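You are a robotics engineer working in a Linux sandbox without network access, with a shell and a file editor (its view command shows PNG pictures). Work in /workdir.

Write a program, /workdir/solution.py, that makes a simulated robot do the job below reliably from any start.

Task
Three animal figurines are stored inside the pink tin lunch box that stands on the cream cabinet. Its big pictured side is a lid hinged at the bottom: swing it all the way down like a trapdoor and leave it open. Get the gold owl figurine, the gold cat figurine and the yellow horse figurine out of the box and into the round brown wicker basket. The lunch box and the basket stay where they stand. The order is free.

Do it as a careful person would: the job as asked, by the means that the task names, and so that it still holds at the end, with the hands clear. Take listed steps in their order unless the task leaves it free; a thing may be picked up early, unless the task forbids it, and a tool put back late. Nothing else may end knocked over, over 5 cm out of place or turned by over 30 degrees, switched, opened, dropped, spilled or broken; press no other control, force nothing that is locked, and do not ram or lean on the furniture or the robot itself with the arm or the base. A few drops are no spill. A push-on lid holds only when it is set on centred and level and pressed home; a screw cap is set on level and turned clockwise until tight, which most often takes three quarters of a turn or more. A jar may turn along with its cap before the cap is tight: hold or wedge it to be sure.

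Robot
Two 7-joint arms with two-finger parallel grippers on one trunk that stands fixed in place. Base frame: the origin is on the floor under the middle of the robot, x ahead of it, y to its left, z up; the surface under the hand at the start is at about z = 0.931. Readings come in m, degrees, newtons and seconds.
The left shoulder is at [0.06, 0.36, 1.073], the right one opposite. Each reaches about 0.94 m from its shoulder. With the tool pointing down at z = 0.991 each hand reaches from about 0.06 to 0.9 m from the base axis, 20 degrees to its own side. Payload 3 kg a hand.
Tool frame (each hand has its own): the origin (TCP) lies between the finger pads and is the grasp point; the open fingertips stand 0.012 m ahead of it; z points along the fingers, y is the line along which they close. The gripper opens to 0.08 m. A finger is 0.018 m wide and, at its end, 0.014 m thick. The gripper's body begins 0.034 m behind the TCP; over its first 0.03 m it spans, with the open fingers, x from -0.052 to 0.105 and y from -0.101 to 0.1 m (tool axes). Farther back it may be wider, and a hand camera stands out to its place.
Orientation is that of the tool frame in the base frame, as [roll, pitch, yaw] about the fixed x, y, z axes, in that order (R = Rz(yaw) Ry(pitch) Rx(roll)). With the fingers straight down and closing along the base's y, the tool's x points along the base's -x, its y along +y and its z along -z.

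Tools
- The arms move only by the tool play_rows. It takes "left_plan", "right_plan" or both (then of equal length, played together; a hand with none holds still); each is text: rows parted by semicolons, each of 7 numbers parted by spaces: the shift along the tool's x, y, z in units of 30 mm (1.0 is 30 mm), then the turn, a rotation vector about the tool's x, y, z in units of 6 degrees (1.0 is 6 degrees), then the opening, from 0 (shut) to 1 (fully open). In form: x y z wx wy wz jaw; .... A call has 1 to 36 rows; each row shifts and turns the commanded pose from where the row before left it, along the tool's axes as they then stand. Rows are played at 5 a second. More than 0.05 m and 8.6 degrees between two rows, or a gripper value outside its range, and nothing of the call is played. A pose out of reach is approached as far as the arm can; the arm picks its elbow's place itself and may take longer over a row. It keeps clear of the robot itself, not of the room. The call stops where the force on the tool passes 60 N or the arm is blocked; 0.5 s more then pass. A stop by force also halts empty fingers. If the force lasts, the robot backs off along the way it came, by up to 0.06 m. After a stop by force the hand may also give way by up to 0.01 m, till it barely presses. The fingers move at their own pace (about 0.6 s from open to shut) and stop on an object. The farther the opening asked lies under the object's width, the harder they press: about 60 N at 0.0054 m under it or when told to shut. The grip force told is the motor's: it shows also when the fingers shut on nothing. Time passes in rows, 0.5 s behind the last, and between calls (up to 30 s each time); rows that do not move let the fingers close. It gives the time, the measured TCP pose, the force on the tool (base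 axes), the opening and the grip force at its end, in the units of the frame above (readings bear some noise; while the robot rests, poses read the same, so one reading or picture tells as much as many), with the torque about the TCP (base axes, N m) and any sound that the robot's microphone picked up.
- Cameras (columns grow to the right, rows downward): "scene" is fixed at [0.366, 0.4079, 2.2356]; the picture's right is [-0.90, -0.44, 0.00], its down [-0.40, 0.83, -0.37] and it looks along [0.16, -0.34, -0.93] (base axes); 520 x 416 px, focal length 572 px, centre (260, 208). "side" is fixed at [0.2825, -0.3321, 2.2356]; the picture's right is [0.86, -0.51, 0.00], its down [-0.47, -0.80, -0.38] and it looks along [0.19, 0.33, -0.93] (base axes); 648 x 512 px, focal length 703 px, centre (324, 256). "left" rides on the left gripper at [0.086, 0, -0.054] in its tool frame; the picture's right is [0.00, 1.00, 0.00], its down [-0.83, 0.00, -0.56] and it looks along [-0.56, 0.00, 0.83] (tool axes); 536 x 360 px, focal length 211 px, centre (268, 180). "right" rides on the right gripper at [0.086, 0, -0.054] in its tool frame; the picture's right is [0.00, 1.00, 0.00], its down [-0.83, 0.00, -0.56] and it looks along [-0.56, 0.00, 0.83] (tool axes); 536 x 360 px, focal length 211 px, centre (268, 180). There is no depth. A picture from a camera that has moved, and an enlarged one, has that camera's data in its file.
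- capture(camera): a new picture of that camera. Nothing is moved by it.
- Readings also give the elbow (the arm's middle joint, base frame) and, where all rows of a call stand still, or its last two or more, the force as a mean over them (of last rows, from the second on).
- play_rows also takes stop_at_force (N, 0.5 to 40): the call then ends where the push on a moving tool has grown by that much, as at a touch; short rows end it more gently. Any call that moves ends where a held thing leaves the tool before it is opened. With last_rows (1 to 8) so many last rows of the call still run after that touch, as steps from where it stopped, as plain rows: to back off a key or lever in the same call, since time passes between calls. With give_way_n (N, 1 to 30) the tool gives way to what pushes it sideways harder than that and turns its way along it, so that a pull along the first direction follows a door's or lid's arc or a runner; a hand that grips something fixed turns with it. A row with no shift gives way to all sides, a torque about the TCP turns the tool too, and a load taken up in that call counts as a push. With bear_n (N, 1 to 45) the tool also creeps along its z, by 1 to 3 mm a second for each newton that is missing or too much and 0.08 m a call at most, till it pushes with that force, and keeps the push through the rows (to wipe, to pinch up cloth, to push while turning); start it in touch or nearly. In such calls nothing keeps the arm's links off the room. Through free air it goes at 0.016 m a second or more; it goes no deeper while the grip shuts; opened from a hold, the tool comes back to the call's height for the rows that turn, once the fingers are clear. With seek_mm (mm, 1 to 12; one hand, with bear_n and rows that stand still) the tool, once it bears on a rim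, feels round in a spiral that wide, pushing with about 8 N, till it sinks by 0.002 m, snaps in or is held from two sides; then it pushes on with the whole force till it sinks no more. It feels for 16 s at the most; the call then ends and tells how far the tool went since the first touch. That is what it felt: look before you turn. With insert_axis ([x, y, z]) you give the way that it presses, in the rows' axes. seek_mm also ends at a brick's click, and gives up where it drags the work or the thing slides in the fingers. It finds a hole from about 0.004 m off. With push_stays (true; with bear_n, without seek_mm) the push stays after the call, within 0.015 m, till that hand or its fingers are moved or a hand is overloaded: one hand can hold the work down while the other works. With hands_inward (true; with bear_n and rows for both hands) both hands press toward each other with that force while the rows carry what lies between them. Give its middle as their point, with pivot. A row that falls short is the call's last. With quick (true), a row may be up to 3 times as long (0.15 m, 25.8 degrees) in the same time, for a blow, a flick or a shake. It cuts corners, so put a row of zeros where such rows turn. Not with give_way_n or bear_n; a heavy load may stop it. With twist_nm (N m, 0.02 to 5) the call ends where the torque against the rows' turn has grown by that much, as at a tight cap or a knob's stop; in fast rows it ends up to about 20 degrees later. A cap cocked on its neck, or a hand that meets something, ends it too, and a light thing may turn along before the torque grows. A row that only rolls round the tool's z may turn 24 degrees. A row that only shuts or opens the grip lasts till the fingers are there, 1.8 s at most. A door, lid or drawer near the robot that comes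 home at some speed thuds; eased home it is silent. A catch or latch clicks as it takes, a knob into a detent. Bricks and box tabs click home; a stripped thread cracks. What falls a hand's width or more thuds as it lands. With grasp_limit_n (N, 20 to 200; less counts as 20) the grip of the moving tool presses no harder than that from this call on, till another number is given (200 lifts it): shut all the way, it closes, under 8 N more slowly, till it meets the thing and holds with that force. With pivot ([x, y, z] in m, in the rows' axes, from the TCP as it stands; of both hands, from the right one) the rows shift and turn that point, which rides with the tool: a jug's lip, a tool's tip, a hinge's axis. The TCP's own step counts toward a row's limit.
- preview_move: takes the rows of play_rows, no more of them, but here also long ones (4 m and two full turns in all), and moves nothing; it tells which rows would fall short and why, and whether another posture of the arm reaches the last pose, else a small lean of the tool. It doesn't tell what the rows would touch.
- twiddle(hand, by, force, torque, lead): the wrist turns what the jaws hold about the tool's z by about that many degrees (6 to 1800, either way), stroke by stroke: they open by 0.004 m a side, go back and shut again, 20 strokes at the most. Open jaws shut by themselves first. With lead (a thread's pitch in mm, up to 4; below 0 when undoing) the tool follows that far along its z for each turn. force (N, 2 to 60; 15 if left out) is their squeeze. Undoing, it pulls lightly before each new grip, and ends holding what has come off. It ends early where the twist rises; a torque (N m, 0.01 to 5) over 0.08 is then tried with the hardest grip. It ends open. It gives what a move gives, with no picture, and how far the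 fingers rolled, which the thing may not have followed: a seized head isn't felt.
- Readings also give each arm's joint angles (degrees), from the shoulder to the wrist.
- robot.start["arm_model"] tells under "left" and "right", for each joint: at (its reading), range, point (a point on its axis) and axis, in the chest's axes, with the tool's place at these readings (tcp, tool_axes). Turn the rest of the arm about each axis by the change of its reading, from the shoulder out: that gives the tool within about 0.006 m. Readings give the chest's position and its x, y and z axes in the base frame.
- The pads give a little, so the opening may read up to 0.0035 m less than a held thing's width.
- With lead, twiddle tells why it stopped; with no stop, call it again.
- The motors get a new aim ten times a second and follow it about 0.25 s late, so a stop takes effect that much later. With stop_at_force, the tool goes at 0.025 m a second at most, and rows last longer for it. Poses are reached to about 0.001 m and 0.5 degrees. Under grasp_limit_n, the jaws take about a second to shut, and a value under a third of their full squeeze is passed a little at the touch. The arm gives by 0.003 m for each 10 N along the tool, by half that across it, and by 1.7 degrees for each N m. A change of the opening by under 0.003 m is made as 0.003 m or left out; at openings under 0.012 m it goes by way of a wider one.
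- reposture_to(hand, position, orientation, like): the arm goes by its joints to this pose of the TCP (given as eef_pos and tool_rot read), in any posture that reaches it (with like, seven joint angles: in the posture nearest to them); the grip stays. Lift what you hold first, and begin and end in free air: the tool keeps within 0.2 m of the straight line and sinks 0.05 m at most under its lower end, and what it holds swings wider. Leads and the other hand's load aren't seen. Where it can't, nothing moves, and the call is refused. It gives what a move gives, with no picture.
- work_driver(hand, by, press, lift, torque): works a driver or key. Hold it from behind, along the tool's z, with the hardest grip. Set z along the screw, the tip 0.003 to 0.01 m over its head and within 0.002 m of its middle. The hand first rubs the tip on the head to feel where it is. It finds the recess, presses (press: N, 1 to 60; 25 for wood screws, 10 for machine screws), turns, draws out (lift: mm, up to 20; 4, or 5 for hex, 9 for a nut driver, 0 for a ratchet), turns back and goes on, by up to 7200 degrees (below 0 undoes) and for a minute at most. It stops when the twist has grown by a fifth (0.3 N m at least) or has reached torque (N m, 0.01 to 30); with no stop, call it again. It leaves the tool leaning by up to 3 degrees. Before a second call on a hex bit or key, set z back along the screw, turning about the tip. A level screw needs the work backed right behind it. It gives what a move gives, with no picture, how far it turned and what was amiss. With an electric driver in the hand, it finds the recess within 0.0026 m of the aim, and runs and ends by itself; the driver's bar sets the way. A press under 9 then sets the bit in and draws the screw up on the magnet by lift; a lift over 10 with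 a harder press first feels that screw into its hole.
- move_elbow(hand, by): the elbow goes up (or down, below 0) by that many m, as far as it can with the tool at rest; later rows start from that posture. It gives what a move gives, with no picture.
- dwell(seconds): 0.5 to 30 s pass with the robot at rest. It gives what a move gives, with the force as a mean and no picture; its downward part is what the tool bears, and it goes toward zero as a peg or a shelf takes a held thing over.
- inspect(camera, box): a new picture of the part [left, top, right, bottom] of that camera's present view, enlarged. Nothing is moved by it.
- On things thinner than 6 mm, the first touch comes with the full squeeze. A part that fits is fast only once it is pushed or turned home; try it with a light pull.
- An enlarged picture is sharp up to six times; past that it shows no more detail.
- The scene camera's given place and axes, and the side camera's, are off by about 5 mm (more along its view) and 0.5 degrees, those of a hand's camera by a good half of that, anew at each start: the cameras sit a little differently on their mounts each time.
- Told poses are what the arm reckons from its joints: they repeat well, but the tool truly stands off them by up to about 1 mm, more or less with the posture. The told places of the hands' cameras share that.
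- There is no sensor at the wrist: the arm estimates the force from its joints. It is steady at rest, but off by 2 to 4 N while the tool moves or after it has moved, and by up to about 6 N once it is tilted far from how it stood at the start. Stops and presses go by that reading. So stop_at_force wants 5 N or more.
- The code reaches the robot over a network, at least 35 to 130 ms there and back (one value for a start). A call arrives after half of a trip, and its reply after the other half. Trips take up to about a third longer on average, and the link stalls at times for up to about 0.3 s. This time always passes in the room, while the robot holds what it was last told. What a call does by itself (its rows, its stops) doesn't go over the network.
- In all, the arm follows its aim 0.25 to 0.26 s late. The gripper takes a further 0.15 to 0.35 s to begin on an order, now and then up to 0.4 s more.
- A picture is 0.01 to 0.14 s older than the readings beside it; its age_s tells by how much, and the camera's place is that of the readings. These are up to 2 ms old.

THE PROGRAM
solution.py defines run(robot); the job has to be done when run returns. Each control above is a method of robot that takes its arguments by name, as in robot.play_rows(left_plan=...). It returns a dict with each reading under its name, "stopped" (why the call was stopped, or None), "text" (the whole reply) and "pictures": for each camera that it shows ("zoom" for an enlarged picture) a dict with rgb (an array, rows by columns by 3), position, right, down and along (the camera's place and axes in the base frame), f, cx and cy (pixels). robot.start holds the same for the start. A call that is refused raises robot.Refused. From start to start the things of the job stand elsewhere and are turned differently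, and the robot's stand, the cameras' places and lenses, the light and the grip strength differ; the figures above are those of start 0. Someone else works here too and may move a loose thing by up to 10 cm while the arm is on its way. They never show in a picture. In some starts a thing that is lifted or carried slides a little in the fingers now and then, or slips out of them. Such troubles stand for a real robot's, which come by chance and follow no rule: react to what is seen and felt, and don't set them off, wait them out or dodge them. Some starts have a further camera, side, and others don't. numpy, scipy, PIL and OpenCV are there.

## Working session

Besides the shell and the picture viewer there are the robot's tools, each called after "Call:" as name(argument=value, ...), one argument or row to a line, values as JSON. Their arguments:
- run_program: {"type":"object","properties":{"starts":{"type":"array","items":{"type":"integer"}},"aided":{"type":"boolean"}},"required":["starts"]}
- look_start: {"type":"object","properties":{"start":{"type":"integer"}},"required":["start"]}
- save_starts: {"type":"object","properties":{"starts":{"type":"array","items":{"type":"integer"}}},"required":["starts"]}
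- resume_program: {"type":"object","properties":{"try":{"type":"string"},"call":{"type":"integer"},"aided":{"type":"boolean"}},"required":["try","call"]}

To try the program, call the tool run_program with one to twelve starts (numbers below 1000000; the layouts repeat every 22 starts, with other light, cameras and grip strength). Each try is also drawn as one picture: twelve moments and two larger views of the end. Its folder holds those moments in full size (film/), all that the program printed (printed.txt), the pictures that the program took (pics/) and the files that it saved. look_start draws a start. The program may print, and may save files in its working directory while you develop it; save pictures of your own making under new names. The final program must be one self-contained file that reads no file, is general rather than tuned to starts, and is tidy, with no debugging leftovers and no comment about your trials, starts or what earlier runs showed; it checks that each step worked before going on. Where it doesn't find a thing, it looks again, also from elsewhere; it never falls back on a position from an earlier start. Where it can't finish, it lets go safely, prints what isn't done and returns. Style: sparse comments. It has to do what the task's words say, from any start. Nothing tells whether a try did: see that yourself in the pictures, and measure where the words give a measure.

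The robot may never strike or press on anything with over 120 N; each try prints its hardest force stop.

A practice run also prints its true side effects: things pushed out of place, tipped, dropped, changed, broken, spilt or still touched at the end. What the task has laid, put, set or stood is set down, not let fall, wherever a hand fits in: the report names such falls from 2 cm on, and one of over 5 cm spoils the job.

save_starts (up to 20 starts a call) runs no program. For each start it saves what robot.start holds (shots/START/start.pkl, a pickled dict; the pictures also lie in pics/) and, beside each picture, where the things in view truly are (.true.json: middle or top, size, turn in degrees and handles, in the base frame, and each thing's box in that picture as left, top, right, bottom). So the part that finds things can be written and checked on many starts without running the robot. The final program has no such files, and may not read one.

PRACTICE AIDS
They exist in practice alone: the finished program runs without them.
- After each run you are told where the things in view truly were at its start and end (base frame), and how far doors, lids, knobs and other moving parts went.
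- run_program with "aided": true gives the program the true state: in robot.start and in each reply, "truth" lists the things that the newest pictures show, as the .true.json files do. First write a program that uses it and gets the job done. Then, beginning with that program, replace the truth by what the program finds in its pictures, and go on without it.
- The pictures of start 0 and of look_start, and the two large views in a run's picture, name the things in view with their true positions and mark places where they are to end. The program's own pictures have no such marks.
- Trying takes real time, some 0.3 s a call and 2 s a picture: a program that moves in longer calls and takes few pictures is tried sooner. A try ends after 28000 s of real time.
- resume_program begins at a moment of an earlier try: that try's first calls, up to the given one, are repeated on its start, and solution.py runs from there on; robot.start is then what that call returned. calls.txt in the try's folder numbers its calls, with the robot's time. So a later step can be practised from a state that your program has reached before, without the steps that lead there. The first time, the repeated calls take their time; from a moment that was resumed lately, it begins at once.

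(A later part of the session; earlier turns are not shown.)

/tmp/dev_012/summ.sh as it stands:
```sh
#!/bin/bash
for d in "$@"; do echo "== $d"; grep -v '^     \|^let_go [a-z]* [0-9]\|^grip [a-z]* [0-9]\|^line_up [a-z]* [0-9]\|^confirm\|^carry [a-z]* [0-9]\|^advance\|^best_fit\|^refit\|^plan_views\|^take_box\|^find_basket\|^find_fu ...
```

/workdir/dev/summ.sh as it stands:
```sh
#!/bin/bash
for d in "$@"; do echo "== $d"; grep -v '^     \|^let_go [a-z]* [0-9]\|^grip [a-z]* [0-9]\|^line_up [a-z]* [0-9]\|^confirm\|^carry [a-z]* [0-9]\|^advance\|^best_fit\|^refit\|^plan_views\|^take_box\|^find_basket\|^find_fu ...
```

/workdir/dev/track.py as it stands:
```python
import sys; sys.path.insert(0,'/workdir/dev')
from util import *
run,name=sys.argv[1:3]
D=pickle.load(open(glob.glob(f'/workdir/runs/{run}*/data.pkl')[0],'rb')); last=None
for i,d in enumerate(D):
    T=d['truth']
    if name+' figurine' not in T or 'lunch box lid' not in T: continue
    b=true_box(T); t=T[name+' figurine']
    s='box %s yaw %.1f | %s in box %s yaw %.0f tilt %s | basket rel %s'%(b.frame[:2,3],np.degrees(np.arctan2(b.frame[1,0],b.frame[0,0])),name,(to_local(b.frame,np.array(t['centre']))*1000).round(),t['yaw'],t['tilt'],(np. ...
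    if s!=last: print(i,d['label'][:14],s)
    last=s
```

Call:
run_program(
  starts=[83,84,85,86,87,88,89,90,91,92],
  aided=true,
)

```text
start 83: the program ran to its end; ended at 699 s after 491 calls; force stops 0; side effects: lunch box was pushed out of place; picture: runs/018_start83/film.png
truly, at the start (base frame, m): lunch box lid middle [0.771, 0.131, 1.024], turned to 7.0 degrees (shut 0.0, open 90.0); owl figurine middle [0.803, 0.197, 0.979], turned -89.0 degrees; wicker basket middle [0.806, -0.117, 0.986], turned 44.0 degrees; horse figurine middle [0.812, 0.132, 0.975], turned -89.0 degrees; cat figurine middle [0.806, 0.067, 0.982], turned -89.0 degrees; paperback book middle [0.57, 0.542, 1.068], turned 1.0 degrees; paperback book middle [0.575, 0.565, 1.068], turned 1.0 degrees; paperback book middle [0.573, 0.588, 1.068], turned 1.0 degrees; paperback book middle [0.567, 0.611, 1.068], turned 1.0 degrees; paperback book middle [0.57, 0.636, 1.068], turned 1.0 degrees; paperback book middle [0.567, 0.659, 1.068], turned 1.0 degrees; lunch box middle [0.825, 0.132, 1.036], turned -89.0 degrees
truly, at the end (base frame, m): lunch box lid middle [0.722, 0.197, 0.943], turned to 88.2 degrees (shut 0.0, open 90.0); owl figurine middle [0.812, -0.164, 0.981], turned -141.0 degrees; wicker basket middle [0.808, -0.138, 0.986], turned 46.0 degrees; horse figurine middle [0.769, -0.136, 0.977], turned -87.0 degrees; cat figurine middle [0.797, 0.319, 0.982], turned 65.0 degrees; paperback book middle [0.57, 0.542, 1.068], turned 1.0 degrees; paperback book middle [0.575, 0.565, 1.068], turned 1.0 degrees; paperback book middle [0.573, 0.588, 1.068], turned 1.0 degrees; paperback book middle [0.567, 0.611, 1.068], turned 1.0 degrees;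 paperback book middle [0.57, 0.636, 1.068], turned 1.0 degrees; paperback book middle [0.567, 0.659, 1.068], turned 1.0 degrees; paperback book middle [0.569, 0.684, 1.068], turned 1.0 degrees
truly, parts that move: lunch box lid turns from 0 (shut) to 90 (open) degrees: 7 at the start, 7 to 90 on the way, 88.2 at the end
Giving up: the lunch box wasn't found.
Not done: the cat isn't in the basket (the lunch box isn't as expected).
events: ["#110 line_up cat: the cat isn't where it was", '#119 plan_transfer : the cat is hard to get at', "#198 grip cat: the cat wasn't gripped", "#224 line_up cat: the lunch box isn't as expected", "#252 line_up cat: the cat isn't where it was", "#452 confirm cat: the lunch box isn't as expected", "#457 take_box : the lunch box wasn't found", "#467 take_box : the lunch box wasn't found", "#475 take_box : the lunch box wasn't found", "#482 take_box : the lunch box wasn't found", "#489 take_box : the lunch box wasn't found"] cpu 210

start 84: the program ran to its end; ended at 414 s after 269 calls; force stops 0; side effects: none; picture: runs/018_start84/film.png
truly, at the start (base frame, m): lunch box lid middle [0.688, 0.279, 1.009], turned to 7.0 degrees (shut 0.0, open 90.0); owl figurine middle [0.719, 0.345, 0.967], turned -88.0 degrees; wicker basket middle [0.625, -0.097, 0.971], turned 177.0 degrees; horse figurine middle [0.729, 0.28, 0.963], turned -88.0 degrees; cat figurine middle [0.726, 0.215, 0.97], turned -88.0 degrees; compact disc case middle [0.501, 0.63, 1.302], turned -91.0 degrees; compact disc case middle [0.501, 0.63, 1.292], turned -89.0 degrees; compact disc case middle [0.501, 0.63, 1.282], turned -85.0 degrees; compact disc case middle [0.501, 0.63, 1.271], turned -89.0 degrees; paperback book middle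 [0.483, 0.552, 1.053], turned 2.0 degrees; paperback book middle [0.487, 0.575, 1.053], turned 2.0 degrees; paperback book middle [0.484, 0.598, 1.053], turned 2.0 degrees; paperback book middle [0.478, 0.621, 1.053], turned 2.0 degrees; paperback book middle [0.48, 0.647, 1.053], turned 2.0 degrees; paperback book middle [0.477, 0.67, 1.053], turned 2.0 degrees; paperback book middle [0.478, 0.695, 1.053], turned 2.0 degrees
truly, at the end (base frame, m): lunch box lid middle [0.616, 0.277, 0.928], turned to 88.2 degrees (shut 0.0, open 90.0); owl figurine middle [0.585, -0.097, 0.969], turned -92.0 degrees; wicker basket middle [0.625, -0.096, 0.971], turned 177.0 degrees; horse figurine middle [0.641, -0.132, 0.965], turned -66.0 degrees; cat figurine middle [0.633, -0.088, 0.944], turned 0.0 degrees; paperback book middle [0.483, 0.552, 1.053], turned 2.0 degrees; compact disc case middle [0.501, 0.63, 1.271], turned -89.0 degrees; compact disc case middle [0.501, 0.63, 1.282], turned -85.0 degrees; compact disc case middle [0.501, 0.63, 1.292], turned -89.0 degrees; compact disc case middle [0.501, 0.63, 1.302], turned -91.0 degrees; paperback book middle [0.487, 0.575, 1.053], turned 2.0 degrees; paperback book middle [0.484, 0.598, 1.053], turned 2.0 degrees; paperback book middle [0.478, 0.621, 1.053], turned 2.0 degrees; paperback book middle [0.48, 0.647, 1.053], turned 2.0 degrees; paperback book middle [0.477, 0.67, 1.053], turned 2.0 degrees; paperback book middle [0.478, 0.695, 1.053], turned 2.0 degrees
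truly, parts that move: lunch box lid turns from 0 (shut) to 90 (open) degrees: 7 at the start, 7 to 88.2 on the way, 88.2 at the end
events: ["#5 take_box : the lunch box wasn't found", '#144 carry cat: stopped in row 5 (left hand): the held thing left the tool; the comman'] cpu 108

start 85: the program ran to its end; ended at 307 s after 222 calls; force stops 0; side effects: none; picture: runs/018_start85/film.png
truly, at the start (base frame, m): lunch box lid middle [0.758, -0.327, 1.021], turned to 7.0 degrees (shut 0.0, open 90.0); owl figurine middle [0.824, -0.297, 0.977], turned -128.0 degrees; wicker basket middle [0.461, -0.486, 0.982], turned -142.0 degrees; horse figurine middle [0.79, -0.353, 0.973], turned -128.0 degrees; cat figurine middle [0.745, -0.4, 0.98], turned -128.0 degrees
truly, at the end (base frame, m): lunch box lid middle [0.7, -0.281, 0.939], turned to 88.2 degrees (shut 0.0, open 90.0); owl figurine middle [0.467, -0.521, 0.979], turned -108.0 degrees; wicker basket middle [0.461, -0.486, 0.982], turned -142.0 degrees; horse figurine middle [0.484, -0.481, 0.975], turned -128.0 degrees; cat figurine middle [0.43, -0.486, 0.983], turned -128.0 degrees
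truly, parts that move: lunch box lid turns from 0 (shut) to 90 (open) degrees: 7 at the start, 7 to 88.2 on the way, 88.2 at the end
events: [] cpu 64

start 86: the program ran to its end; ended at 419 s after 262 calls; force stops 0; side effects: none; picture: runs/018_start86/film.png
truly, at the start (base frame, m): lunch box lid middle [0.652, 0.189, 1.021], turned to 7.1 degrees (shut 0.0, open 90.0); owl figurine middle [0.686, 0.254, 0.977], turned -90.0 degrees; wicker basket middle [0.667, -0.104, 0.98], turned -36.0 degrees; horse figurine middle [0.694, 0.189, 0.974], turned -90.0 degrees; cat figurine middle [0.689, 0.124, 0.981], turned -90.0 degrees; lunch box middle [0.706, 0.189, 1.034], turned -90.0 degrees
truly, at the end (base frame, m): lunch box lid middle [0.58, 0.185, 0.94], turned to 88.2 degrees (shut 0.0, open 90.0); owl figurine middle [0.702, -0.127, 0.979], turned -100.0 degrees; wicker basket middle [0.668, -0.102, 0.98], turned -35.0 degrees; horse figurine middle [0.626, -0.106, 0.975], turned -86.0 degrees; cat figurine middle [0.674, -0.072, 0.982], turned -93.0 degrees
truly, parts that move: lunch box lid turns from 0 (shut) to 90 (open) degrees: 7.1 at the start, 7.1 to 88.2 on the way, 88.2 at the end
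events: ['#192 carry owl: stopped in row 5 (right hand): the held thing left the tool; the comma'] cpu 115

start 87: the program ran to its end; ended at 364 s after 252 calls; force stops 0; side effects: none; picture: runs/018_start87/film.png
truly, at the start (base frame, m): lunch box lid middle [0.712, 0.062, 1.01], turned to 7.0 degrees (shut 0.0, open 90.0); owl figurine middle [0.75, 0.124, 0.969], turned -95.0 degrees; wicker basket middle [0.561, -0.226, 0.971], turned -168.0 degrees; horse figurine middle [0.753, 0.059, 0.965], turned -95.0 degrees; cat figurine middle [0.742, -0.005, 0.972], turned -95.0 degrees; lunch box middle [0.766, 0.058, 1.022], turned -95.0 degrees
truly, at the end (base frame, m): lunch box lid middle [0.642, 0.068, 0.93], turned to 88.2 degrees (shut 0.0, open 90.0); owl figurine middle [0.533, -0.203, 0.971], turned -87.0 degrees; wicker basket middle [0.561, -0.226, 0.971], turned -168.0 degrees; horse figurine middle [0.573, -0.254, 0.967], turned -91.0 degrees; cat figurine middle [0.588, -0.205, 0.974], turned -96.0 degrees
truly, parts that move: lunch box lid turns from 0 (shut) to 90 (open) degrees: 7 at the start, 7 to 88.2 on the way, 88.2 at the end
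events: ["#77 line_up horse: the horse isn't where it was", 'refused'] cpu 87

start 88: the program ran to its end; ended at 403 s after 277 calls; force stops 0; side effects: none; picture: runs/018_start88/film.png
truly, at the start (base frame, m): lunch box lid middle [0.722, 0.187, 1.021], turned to 7.0 degrees (shut 0.0, open 90.0); owl figurine middle [0.759, 0.251, 0.976], turned -92.0 degrees; wicker basket middle [0.591, -0.178, 0.978], turned 177.0 degrees; horse figurine middle [0.765, 0.186, 0.972], turned -92.0 degrees; cat figurine middle [0.756, 0.121, 0.979], turned -92.0 degrees; paperback book middle [0.538, 0.475, 1.064], turned -2.0 degrees; paperback book middle [0.544, 0.498, 1.064], turned -2.0 degrees; paperback book middle [0.543, 0.521, 1.064], turned -2.0 degrees; paperback book middle [0.538, 0.544, 1.064], turned -2.0 degrees; paperback book middle [0.542, 0.569, 1.064], turned -2.0 degrees; paperback book middle [0.541, 0.592, 1.064], turned -2.0 degrees; paperback book middle [0.544, 0.617, 1.064], turned -2.0 degrees; paperback book middle [0.546, 0.64, 1.064], turned -2.0 degrees
truly, at the end (base frame, m): lunch box lid middle [0.647, 0.19, 0.938], turned to 88.2 degrees (shut 0.0, open 90.0); owl figurine middle [0.564, -0.176, 0.978], turned -91.0 degrees; wicker basket middle [0.595, -0.181, 0.978], turned 177.0 degrees; horse figurine middle [0.602, -0.154, 0.974], turned -86.0 degrees; cat figurine middle [0.602, -0.203, 0.981], turned -81.0 degrees; paperback book middle [0.538, 0.475, 1.064], turned -2.0 degrees; paperback book middle [0.544, 0.498, 1.064], turned -2.0 degrees; paperback book middle [0.543, 0.521, 1.064], turned -2.0 degrees; paperback book middle [0.538, 0.544, 1.064], turned -2.0 degrees; paperback book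 middle [0.542, 0.569, 1.064], turned -2.0 degrees; paperback book middle [0.541, 0.592, 1.064], turned -2.0 degrees; paperback book middle [0.544, 0.617, 1.064], turned -2.0 degrees; paperback book middle [0.546, 0.64, 1.064], turned -2.0 degrees
truly, parts that move: lunch box lid turns from 0 (shut) to 90 (open) degrees: 7 at the start, 7 to 88.2 on the way, 88.2 at the end
events: ["#79 line_up horse: the horse isn't where it was"] cpu 91

start 89: the program ran to its end; ended at 445 s after 300 calls; force stops 0; side effects: none; picture: runs/018_start89/film.png
truly, at the start (base frame, m): lunch box lid middle [0.695, 0.133, 1.018], turned to 7.0 degrees (shut 0.0, open 90.0); owl figurine middle [0.737, 0.194, 0.971], turned -96.0 degrees; wicker basket middle [0.615, -0.194, 0.975], turned 30.0 degrees; horse figurine middle [0.738, 0.128, 0.968], turned -96.0 degrees; cat figurine middle [0.723, 0.064, 0.974], turned -96.0 degrees; compact disc case middle [0.632, 0.572, 1.307], turned -99.0 degrees; compact disc case middle [0.632, 0.572, 1.297], turned -98.0 degrees; compact disc case middle [0.632, 0.572, 1.287], turned -93.0 degrees; compact disc case middle [0.632, 0.572, 1.277], turned -98.0 degrees; paperback book middle [0.602, 0.498, 1.06], turned -6.0 degrees; paperback book middle [0.609, 0.521, 1.06], turned -6.0 degrees; paperback book middle [0.61, 0.544, 1.06], turned -6.0 degrees; paperback book middle [0.607, 0.567, 1.06], turned -6.0 degrees
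truly, at the end (base frame, m): lunch box lid middle [0.62, 0.14, 0.934], turned to 88.2 degrees (shut 0.0, open 90.0); owl figurine middle [0.583, -0.208, 0.973], turned -94.0 degrees; wicker basket middle [0.615, -0.197, 0.975], turned 30.0 degrees; horse figurine middle [0.629, -0.166, 0.969], turned -71.0 degrees; cat figurine middle [0.639, -0.216, 0.976], turned -90.0 degrees; paperback book middle [0.602, 0.498, 1.06], turned -6.0 degrees; paperback book middle [0.609, 0.521, 1.06], turned -6.0 degrees; compact disc case middle [0.632, 0.572, 1.277], turned -98.0 degrees; compact disc case middle [0.632, 0.572, 1.287], turned -93.0 degrees; compact disc case middle [0.632, 0.572, 1.297], turned -98.0 degrees; compact disc case middle [0.632, 0.572, 1.307], turned -99.0 degrees; paperback book middle [0.61, 0.544, 1.06], turned -6.0 degrees; paperback book middle [0.607, 0.567, 1.06], turned -6.0 degrees; paperback book middle [0.613, 0.592, 1.06], turned -6.0 degrees; paperback book middle [0.614, 0.615, 1.06], turned -6.0 degrees
truly, parts that move: lunch box lid turns from 0 (shut) to 90 (open) degrees: 7 at the start, 7 to 88.2 on the way, 88.2 at the end
events: ["#110 line_up cat: the cat isn't where it was", '#124 plan_transfer : the cat is hard to get at', '#235 carry cat: stopped in row 4 (right hand): the held thing left the tool; the comma'] cpu 113

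start 90: the program ran to its end; ended at 368 s after 252 calls; force stops 0; side effects: none; picture: runs/018_start90/film.png
truly, at the start (base frame, m): lunch box lid middle [0.581, 0.17, 1.016], turned to 7.0 degrees (shut 0.0, open 90.0); owl figurine middle [0.612, 0.237, 0.97], turned -86.0 degrees; wicker basket middle [0.551, -0.086, 0.975], turned -165.0 degrees; horse figurine middle [0.625, 0.173, 0.966], turned -86.0 degrees; cat figurine middle [0.622, 0.107, 0.973], turned -86.0 degrees; compact disc case middle [0.543, 0.598, 1.309], turned -89.0 degrees; compact disc case middle [0.543, 0.598, 1.298], turned -88.0 degrees; compact disc case middle [0.543, 0.598, 1.286], turned -83.0 degrees; compact disc case middle [0.543, 0.598, 1.275], turned -87.0 degrees; paperback book middle [0.527, 0.52, 1.058], turned 4.0 degrees; paperback book middle [0.53, 0.543, 1.058], turned 4.0 degrees; paperback book middle [0.527, 0.566, 1.058], turned 4.0 degrees; paperback book middle [0.52, 0.589, 1.058], turned 4.0 degrees; paperback book middle [0.521, 0.614, 1.058], turned 4.0 degrees; paperback book middle [0.518, 0.637, 1.058], turned 4.0 degrees; lunch box middle [0.638, 0.174, 1.029], turned -86.0 degrees
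truly, at the end (base frame, m): lunch box lid middle [0.507, 0.164, 0.932], turned to 88.2 degrees (shut 0.0, open 90.0); owl figurine middle [0.52, -0.097, 0.972], turned -106.0 degrees; wicker basket middle [0.551, -0.086, 0.975], turned -165.0 degrees; horse figurine middle [0.56, -0.058, 0.968], turned -79.0 degrees; cat figurine middle [0.575, -0.106, 0.975], turned -89.0 degrees; paperback book middle [0.527, 0.52, 1.058], turned 4.0 degrees; compact disc case middle [0.543, 0.598, 1.275], turned -87.0 degrees; compact disc case middle [0.543, 0.598, 1.286], turned -83.0 degrees; compact disc case middle [0.543, 0.598, 1.298], turned -88.0 degrees; compact disc case middle [0.543, 0.598, 1.309], turned -89.0 degrees; paperback book middle [0.53, 0.543, 1.058], turned 4.0 degrees; paperback book middle [0.527, 0.566, 1.058], turned 4.0 degrees; paperback book middle [0.52, 0.589, 1.058], turned 4.0 degrees; paperback book middle [0.521, 0.614, 1.058], turned 4.0 degrees; paperback book middle [0.518, 0.637, 1.058], turned 4.0 degrees; paperback book middle [0.518, 0.662, 1.058], turned 4.0 degrees
truly, parts that move: lunch box lid turns from 0 (shut) to 90 (open) degrees: 7 at the start, 7 to 88.2 on the way, 88.2 at the end
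events: ["#81 line_up horse: the horse isn't where it was"] cpu 79

start 91: the program ran to its end; ended at 328 s after 210 calls; force stops 0; side effects: none; picture: runs/018_start91/film.png
truly, at the start (base frame, m): lunch box lid middle [0.623, 0.225, 1.031], turned to 7.2 degrees (shut 0.0, open 90.0); owl figurine middle [0.658, 0.29, 0.982], turned -90.0 degrees; wicker basket middle [0.823, -0.026, 0.986], turned -151.0 degrees; horse figurine middle [0.659, 0.225, 0.978], turned -90.0 degrees; cat figurine middle [0.659, 0.16, 0.985], turned -90.0 degrees; paperback book middle [0.542, 0.577, 1.071], turned 0.0 degrees; paperback book middle [0.546, 0.6, 1.071], turned 0.0 degrees; paperback book middle [0.545, 0.624, 1.071], turned 0.0 degrees; paperback book middle [0.539, 0.647, 1.071], turned 0.0 degrees; paperback book middle [0.542, 0.672, 1.071], turned 0.0 degrees; paperback book middle [0.54, 0.695, 1.071], turned 0.0 degrees; paperback book middle [0.542, 0.72, 1.071], turned 0.0 degrees; paperback book middle [0.544, 0.743, 1.071], turned 0.0 degrees; lunch box middle [0.68, 0.225, 1.045], turned -90.0 degrees
truly, at the end (base frame, m): lunch box lid middle [0.546, 0.224, 0.946], turned to 88.2 degrees (shut 0.0, open 90.0); owl figurine middle [0.825, 0.006, 0.984], turned -147.0 degrees; wicker basket middle [0.82, -0.026, 0.986], turned -151.0 degrees; horse figurine middle [0.78, -0.026, 0.98], turned -92.0 degrees; cat figurine middle [0.835, -0.055, 0.987], turned -47.0 degrees; paperback book middle [0.542, 0.577, 1.071], turned 0.0 degrees; paperback book middle [0.546, 0.6, 1.071], turned 0.0 degrees; paperback book middle [0.545, 0.624, 1.071], turned 0.0 degrees; paperback book middle [0.539, 0.647, 1.071],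 turned 0.0 degrees; paperback book middle [0.542, 0.672, 1.071], turned 0.0 degrees; paperback book middle [0.54, 0.695, 1.071], turned 0.0 degrees; paperback book middle [0.542, 0.72, 1.071], turned 0.0 degrees
truly, parts that move: lunch box lid turns from 0 (shut) to 90 (open) degrees: 7.2 at the start, 7.2 to 88.2 on the way, 88.2 at the end
events: [] cpu 57

start 92: the program ran to its end; ended at 422 s after 264 calls; force stops 0; side effects: none; picture: runs/018_start92/film.png
truly, at the start (base frame, m): lunch box lid middle [0.767, 0.038, 1.017], turned to 7.0 degrees (shut 0.0, open 90.0); owl figurine middle [0.808, 0.1, 0.971], turned -94.0 degrees; wicker basket middle [0.76, -0.239, 0.972], turned -166.0 degrees; horse figurine middle [0.811, 0.035, 0.967], turned -94.0 degrees; cat figurine middle [0.799, -0.03, 0.974], turned -94.0 degrees; paperback book middle [0.615, 0.509, 1.052], turned -4.0 degrees
truly, at the end (base frame, m): lunch box lid middle [0.701, 0.037, 0.932], turned to 88.2 degrees (shut 0.0, open 90.0); owl figurine middle [0.786, -0.219, 0.973], turned -95.0 degrees; wicker basket middle [0.761, -0.239, 0.972], turned -166.0 degrees; horse figurine middle [0.77, -0.266, 0.969], turned -92.0 degrees; cat figurine middle [0.728, -0.229, 0.976], turned -79.0 degrees; paperback book middle [0.615, 0.509, 1.052], turned -4.0 degrees; paperback book middle [0.611, 0.533, 1.052], turned -4.0 degrees; paperback book middle [0.616, 0.557, 1.052], turned -4.0 degrees; paperback book middle [0.616, 0.581, 1.052], turned -4.0 degrees; paperback book middle [0.62, 0.605, 1.052], turned -4.0 degrees
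truly, parts that move: lunch box lid turns from 0 (shut) to 90 (open) degrees: 7 at the start, 7 to 88.2 on the way, 88.2 at the end
events: ["#105 line_up cat: the cat isn't where it was", '#117 plan_transfer : the cat is hard to get at'] cpu 100
```

```bash
cd /workdir && dev/summ.sh runs/018_start83 | sed -n '14,200p' | grep -v "owl\|horse" | cut -c1-130; python dev/track.py 018_start83 cat | cut -c1-110
```

```text
plan_transfer  4.0s hand left lean 50 w 0.0278 open 0.0318 fall 0.000 cost 3.6 LID goal [0.66  0.087 1.008]
compare  0.1s 0.10 cat err [-28.   -8.1  -0.2] 4deg | prior cat err [-29.2  -7.9  -0.3] 0deg
line_up cat TROUBLE the cat isn't where it was
find_figure  4.4s 0.79 cat err [ 0.3 -0.4 -0.9] 3deg
examine (array([0.802, 0.131, 0.939]), 0.11) 5.7s 0
plan_transfer  TROUBLE the cat is hard to get at
plan_transfer  2.7s hand left lean 50 w 0.0321 open 0.0381 fall 0.000 cost 3.3 LID goal [0.661 0.084 1.007]
plan_transfer  1.9s hand right lean 10 w 0.0321 open 0.0521 fall 0.006 cost 2.9 BASKET goal [ 0.81  -0.148  1.009]
plan_transfer  7.8s hand left lean 54 w 0.0274 open 0.0354 fall 0.000 cost 12.1 LID goal [0.653 0.086 1.007]
compare  0.1s 0.71 cat err [-0.1  0.1  0. ] 2deg | prior cat err [-4.7  0.6 -0.9] 3deg
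grip cat TROUBLE the cat wasn't gripped
find_figure  4.4s 0.76 cat err [ 1.3 -1.1 -0.7] 1deg
examine (array([0.813, 0.128, 0.939]), 0.11) 7.2s 0
plan_transfer  9.6s hand left lean 83 w -0.0000 open 0.0800 fall 0.000 cost 13.6 LID goal [0.803 0.051 0.996]
line_up cat TROUBLE the lunch box isn't as expected
survey  2.5s box err [ 0.6 -0.8 -2.4 -0.5  0.4 -0.1] true [0.852 0.222] basket err [-2.3 -1.9 -2.4 -0.5  2.8] true [0.806, -0.12]
plan_transfer  8.4s hand left lean 75 w 0.0000 open 0.0800 fall 0.000 cost 10.1 LID goal [0.874 0.15  0.992]
compare  0.1s -0.06 cat err [-327.7 -203.8   12.9] 176deg | prior cat err [-327.4 -203.9   12.9] 179deg
line_up cat TROUBLE the cat isn't where it was
find_figure  4.7s 0.77 cat err [ 0.7  1.2 -0.9] 1deg
examine (array([0.872, 0.227, 0.939]), 0.11) 6.9s 0
plan_transfer  7.5s hand left lean 82 w 0.0000 open 0.0800 fall 0.000 cost 18.7 LID goal [0.843 0.298 0.992]
compare  0.1s 0.60 cat err [-363.7  -62.2   14.2] 111deg | prior cat err [-363.6  -61.    14.3] 111deg
compare  0.1s 0.26 cat err [-10.1 -11.7  -3. ] 7deg | prior cat err [ -8.3 -12.   -2.8] 1deg
find_figure  4.5s 0.75 cat err [ 0.5  0.2 -0.8] 8deg
examine (array([0.87 , 0.227, 0.939]), 0.11) 5.2s 0
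plan_transfer  8.2s hand left lean 77 w 0.0000 open 0.0800 fall 0.000 cost 12.7 LID goal [0.833 0.292 0.993]
compare  0.1s 0.66 cat err [-375.7  -66.9   14.3] 107deg | prior cat err [-376.8  -66.    14.4] 102deg
compare  0.1s 0.23 cat err [ -8.5 -12.6  -2.6] 12deg | prior cat err [ -9.4 -14.1  -2.9] 16deg
find_figure  4.1s 0.77 cat err [ 0.2  0.5 -0.9] 2deg
examine (array([0.866, 0.222, 0.939]), 0.11) 5.9s 0
plan_transfer  7.0s hand left lean 69 w 0.0000 open 0.0800 fall 0.000 cost 9.9 LID goal [0.832 0.292 0.987]
compare  0.1s 0.66 cat err [-384.   -67.9   14.4] 119deg | prior cat err [-384.5  -66.6   14.3] 116deg
compare  0.1s 0.33 cat err [ -7.7 -10.7  -3.2] 7deg | prior cat err [-6.7 -9.9 -3. ] 3deg
find_figure  4.1s 0.74 cat err [ 0.4  0.4 -1.1] 6deg
examine (array([0.866, 0.222, 0.939]), 0.11) 4.7s 0
plan_transfer  7.8s hand left lean 66 w -0.0000 open 0.0800 fall 0.000 cost 8.8 LID goal [0.83  0.298 0.988]
compare  0.1s 0.57 cat err [ 1.1 -1.1 -0.9] 13deg | prior cat err [ 0.4  0.4 -1.1] 6deg
compare  0.1s 0.44 cat err [-2.3 -4.1 -2.9] 8deg | prior cat err [-2.7 -4.  -2.9] 3deg
find_figure  3.9s 0.74 cat err [ 0.3  1.3 -0.8] 2deg
examine (array([0.866, 0.222, 0.939]), 0.11) 4.6s 0
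plan_transfer  9.0s hand left lean 80 w 0.0495 open 0.0576 fall 0.000 cost 15.2 LID goal [0.746 0.144 0.999]
compare  0.1s 0.57 cat err [ 0.   0.7 -1. ] 5deg | prior cat err [ 0.3  1.3 -0.8] 2deg
survey  TROUBLE the lunch box wasn't found
survey  TROUBLE the lunch box wasn't found
survey  TROUBLE the lunch box wasn't found
survey  TROUBLE the lunch box wasn't found
survey  TROUBLE the lunch box wasn't found
0 survey  box [0.781 0.131] yaw 1.1 | cat in box [ 24. -64.  41.] yaw -89 tilt 0 | basket rel [  0. 184.  -4.]
9 examine (array box [0.782 0.131] yaw 1.1 | cat in box [ 24. -64.  41.] yaw -89 tilt 0 | basket rel [  1. 184
15 line_up horse box [0.782 0.131] yaw 1.1 | cat in box [ 53. -58.  41.] yaw -90 tilt 0 | basket rel [ 30. 191
46 confirm owl box [0.782 0.132] yaw 1.1 | cat in box [ 53. -59.  41.] yaw -90 tilt 0 | basket rel [ 30. 191. 
55 confirm owl box [0.782 0.132] yaw 1.1 | cat in box [ 53. -59.  41.] yaw -90 tilt 0 | basket rel [ 30. 194. 
59 line_up cat box [0.792 0.128] yaw 1.1 | cat in box [ 48. -56.  41.] yaw -90 tilt 0 | basket rel [ 35. 193. 
65 examine (array box [0.795 0.127] yaw 2.3 | cat in box [ 60. -74.  41.] yaw -89 tilt 0 | basket rel [ 52. 17
71 line_up cat box [0.852 0.222] yaw 15.7 | cat in box [54. 74. 41.] yaw -4 tilt 0 | basket rel [ 78. 428.  -4
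82 line_up cat box [0.852 0.222] yaw 15.7 | cat in box [417.  32.  27.] yaw 106 tilt 0 | basket rel [439. 486.
88 examine (array box [0.852 0.222] yaw 15.7 | cat in box [54. 74. 41.] yaw -4 tilt 0 | basket rel [ 78. 428. 
94 line_up cat box [0.852 0.222] yaw 15.7 | cat in box [417.  32.  27.] yaw 106 tilt 0 | basket rel [439. 486.
100 confirm cat box [0.847 0.217] yaw 17.5 | cat in box [49. 76. 41.] yaw -4 tilt 0 | basket rel [ 65. 424.  -
110 line_up cat box [0.847 0.217] yaw 17.5 | cat in box [424.  22.  27.] yaw 106 tilt 0 | basket rel [439. 486
116 confirm cat box [0.847 0.217] yaw 17.5 | cat in box [42. 77. 41.] yaw -12 tilt 0 | basket rel [ 58. 423.  
128 line_up cat box [0.847 0.217] yaw 17.5 | cat in box [424.  22.  27.] yaw 106 tilt 0 | basket rel [439. 486
134 confirm cat box [0.847 0.217] yaw 17.5 | cat in box [36. 79. 41.] yaw -13 tilt 0 | basket rel [ 52. 423.  
152 confirm cat box [0.847 0.217] yaw 17.5 | cat in box [31. 78. 41.] yaw -16 tilt 0 | basket rel [ 47. 421.  
168 confirm cat box [0.665 0.031] yaw -11.1 | cat in box [66. 82. 17.] yaw -5 tilt 14 | basket rel [-62. 237. 
169 confirm cat box [0.664 0.032] yaw -11.1 | cat in box [68. 82. 17.] yaw -5 tilt 15 | basket rel [-62. 237. 
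170 confirm cat box [0.666 0.03 ] yaw -11.1 | cat in box [66. 82. 16.] yaw -5 tilt 14 | basket rel [-61. 236. 
171 survey  box [0.663 0.039] yaw -11.5 | cat in box [67. 81. 18.] yaw -5 tilt 14 | basket rel [-63. 243.  35.
172 survey  box [0.663 0.041] yaw -11.5 | cat in box [67. 80. 19.] yaw -5 tilt 14 | basket rel [-63. 244.  36.
173 survey  box [0.663 0.04 ] yaw -11.5 | cat in box [67. 80. 19.] yaw -5 tilt 14 | basket rel [-63. 243.  36.
174 survey  box [0.663 0.037] yaw -11.7 | cat in box [67. 81. 18.] yaw -5 tilt 14 | basket rel [-63. 241.  35.
175 survey  box [0.779 0.258] yaw 47.0 | cat in box [57. 28. 41.] yaw 65 tilt 0 | basket rel [-11. 457.  -4.]
```

View /workdir/runs/018_start83/film.png

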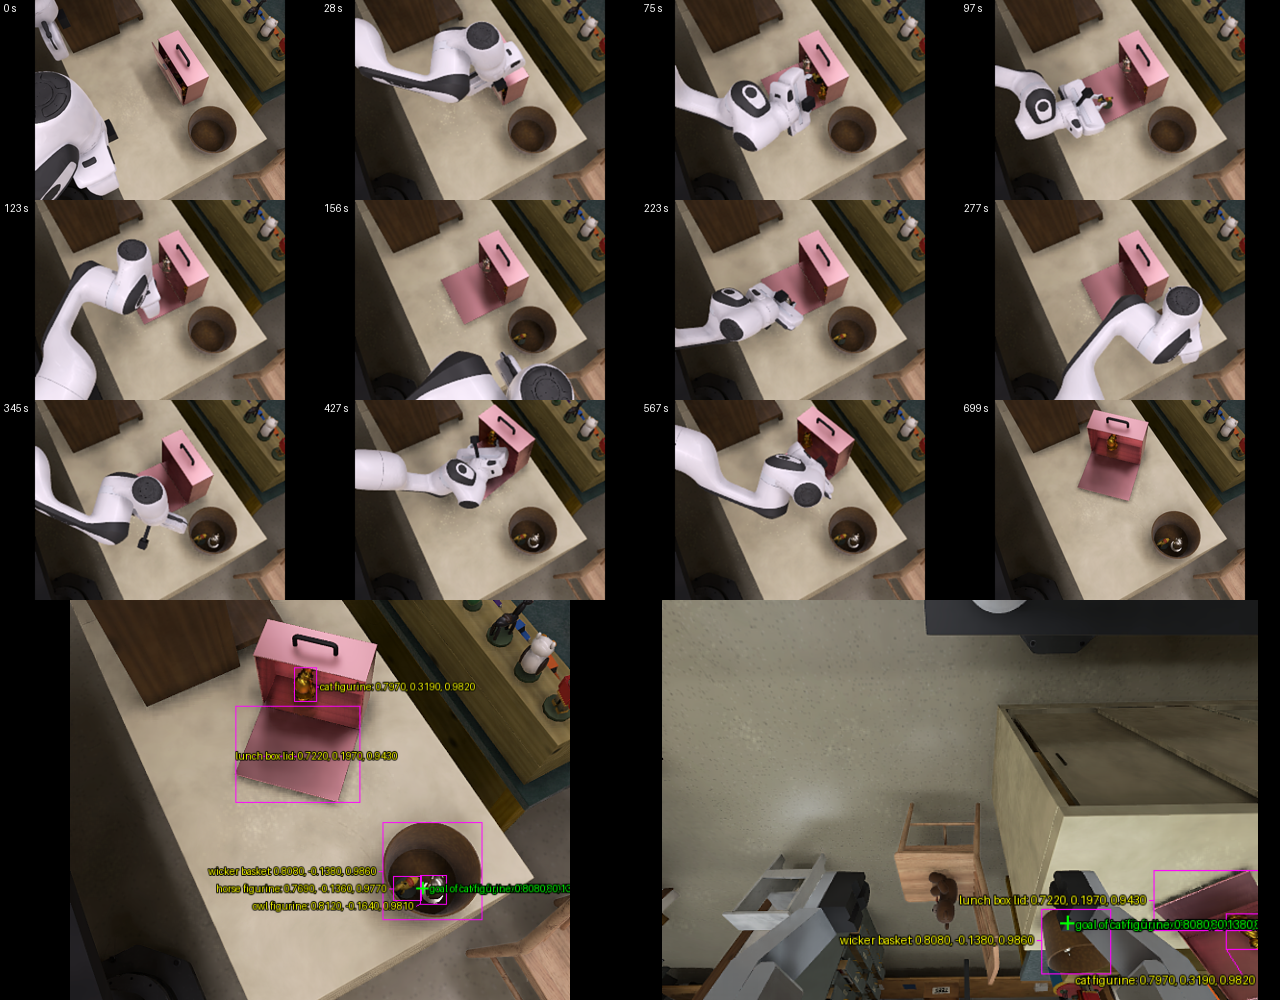

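```bash
cd /workdir && sed -n '/cost 12.1 LID/,/line_up cat TROUBLE the lunch/p' runs/018_start83/log.txt | grep -v "refit\|best_fit\|check_b" | cut -c1-175
```

```text
plan_transfer  7.8s hand left lean 54 w 0.0274 open 0.0354 fall 0.000 cost 12.1 LID goal [0.653 0.086 1.007]
     #180 repo r 286.9 [0.6611, -0.3173, 1.2503] F [-2.7, 0.8, 1.8] w 0.0797 q [ 6  4  0 88 -4 82 16] dq 1 gap 0.069 
     #181 repo r 288.7 [0.4488, -0.4171, 1.2942] F [-2.0, 1.5, 0.5] w 0.0797 q [ -8 -29   0 116  -2  91  -2] dq 0 gap 0.069 
     #182 repo r 290.6 [0.2556, -0.4307, 1.2308] F [-1.6, -0.1, 0.8] w 0.0797 q [-19 -63   0 143   0 100 -19] dq 1 gap 0.069 
     #183 repo l 292.4 [0.4461, 0.2037, 1.4679] F [2.3, -2.1, -2.3] w 0.08 q [ -2 -41  18 112  -4  65 -22] dq 0 gap 0.069 
     #184 repo l 294.9 [0.6735, 0.1268, 1.2882] F [0.3, -1.3, -2.8] w 0.08 q [  1  -5  20 110  -3  29 -17] dq 0 gap 0.069 
     #185 repo l 296.7 [0.7525, 0.057, 1.0088] F [-0.2, -2.4, -1.4] w 0.08 q [  5  30  20 109  -3  -7 -12] dq 0 gap 0.069 
     #186 repo l 297.6 [0.7856, 0.0974, 1.0344] F [0.5, -2.6, -1.7] w 0.08 q [  0  32  23 106   0  -9  -9] dq 0 gap 0.069 
     #187 play l 298.4 [0.7854, 0.0975, 1.034] F [1.1, -2.7, -1.8] w 0.08 q [  0  32  23 107   0  -9  -9]  gap 0.069 
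     pic 59 left 
     pic 60 scene 
     pic 61 side 
     pic 62 scene 
     pic 63 side 
     pic 64 left zoom
compare  0.1s 0.71 cat err [-0.1  0.1  0. ] 2deg | prior cat err [-4.7  0.6 -0.9] 3deg
line_up cat 4.7s 
     #195 play l 307.3 [0.7848, 0.0974, 1.0333] F [1.4, -2.0, -2.2] w 0.0349 q [  0  32  23 107   0  -9  -9]  gap 0.069 
     #196 play l 308.3 [0.7995, 0.0913, 1.0221] F [1.0, -0.7, -2.1] w 0.0349 q [  2  35  21 103   0  -9  -9]  gap 0.069 
     #197 play l 311.0 [0.8288, 0.0764, 0.9979] F [-1.4, -2.6, -2.2] w 0.0349 q [ 7 42 17 94  0 -6 -8]  gap 0.039 
     #198 play l 312.5 [0.8286, 0.0755, 0.9975] F [-1.3, -2.6, -2.2] w 0.0019 q [ 6 42 17 93  0 -7 -8]  gap 0.038 stopped in row 1 (left hand): the held thing left the tool; t
grip cat TROUBLE the cat wasn't gripped
     #199 play l 313.9 [0.8285, 0.0755, 0.9976] F [-0.9, -3.5, -1.9] w 0.0141 q [ 6 42 17 94  0 -6 -8]  gap 0.039 
     #200 play l 315.9 [0.7614, 0.1107, 1.0537] F [1.2, -1.9, -2.3] w 0.0141 q [ -5  26  26 113   0  -9  -8]  gap 0.069 
     #201 play l 317.9 [0.7614, 0.1108, 1.0538] F [1.0, -2.0, -2.2] w 0.0797 q [ -5  26  27 113   0  -9  -8]  gap 0.069 
let_go cat 0.0s 
advance cat TROUBLE the cat wasn't gripped
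plan_views  0.1s left
     #202 repo l 319.3 [0.6922, 0.1703, 1.0976] F [0.4, -1.4, -1.0] w 0.0797 q [ -3   6  20 124   0  12  -3] dq 1 gap 0.069 
     pic 65 left 
     pic 66 left zoom
     #206 repo l 322.2 [0.6927, 0.0935, 1.0795] F [1.2, -0.8, -1.3] w 0.0797 q [  5  13  19 110 -18  31  30] dq 1 gap 0.069 
     #207 repo l 323.8 [0.6985, 0.0561, 1.0762] F [1.8, -1.6, -2.2] w 0.0797 q [  9  21  23  97 -35  51  63] dq 0 gap 0.069 
     #208 repo l 325.3 [0.7161, 0.045, 1.0975] F [0.8, -1.4, -2.2] w 0.0797 q [ 17  28  21  84 -52  69  96] dq 2 gap 0.069 
     pic 67 left 
     pic 68 left zoom
     pic 69 scene 
     pic 70 side 
find_figure  4.4s 0.76 cat err [ 1.3 -1.1 -0.7] 1deg
examine (array([0.813, 0.128, 0.939]), 0.11) 7.2s 0
advance cat 7.2s 
plan_transfer  9.6s hand left lean 83 w -0.0000 open 0.0800 fall 0.000 cost 13.6 LID goal [0.803 0.051 0.996]
     #214 repo l 345.2 [0.6527, -0.0157, 1.0502] F [0.4, 0.1, -0.5] w 0.0797 q [ 21  27  15  86 -11  65  80] dq 0 gap 0.069 
     #215 repo l 346.9 [0.618, -0.0881, 1.0647] F [-0.6, 0.2, -1.0] w 0.0797 q [23 27 12 86 27 62 65] dq 1 gap 0.069 
     #216 repo l 348.6 [0.6304, -0.1349, 1.1195] F [-0.9, -1.5, -3.8] w 0.0797 q [29 27  3 88 70 59 48] dq 1 gap 0.069 
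     #217 repo l 350.1 [0.6248, -0.1598, 1.1029] F [-2.9, -1.1, -1.0] w 0.0797 q [35 27 -1 94 96 55 30] dq 0 gap 0.069 
     #218 repo l 351.5 [0.6274, -0.1605, 1.0705] F [-1.2, -3.1, -2.6] w 0.0797 q [ 42  27  -7 100 123  50  13] dq 0 gap 0.069 
     #219 repo l 352.7 [0.7915, 0.0803, 1.0031] F [-1.0, -1.6, -1.9] w 0.0797 q [ 31  34 -16  99 142  45  18] dq 2 gap 0.028 
     #220 play l 353.5 [0.7925, 0.0799, 1.0032] F [0.1, -2.9, -1.2] w 0.0797 q [ 31  34 -15  99 142  45  18]  gap 0.028 
     pic 71 left 
     pic 72 scene 
     pic 73 side 
line_up cat TROUBLE the lunch box isn't as expected
```

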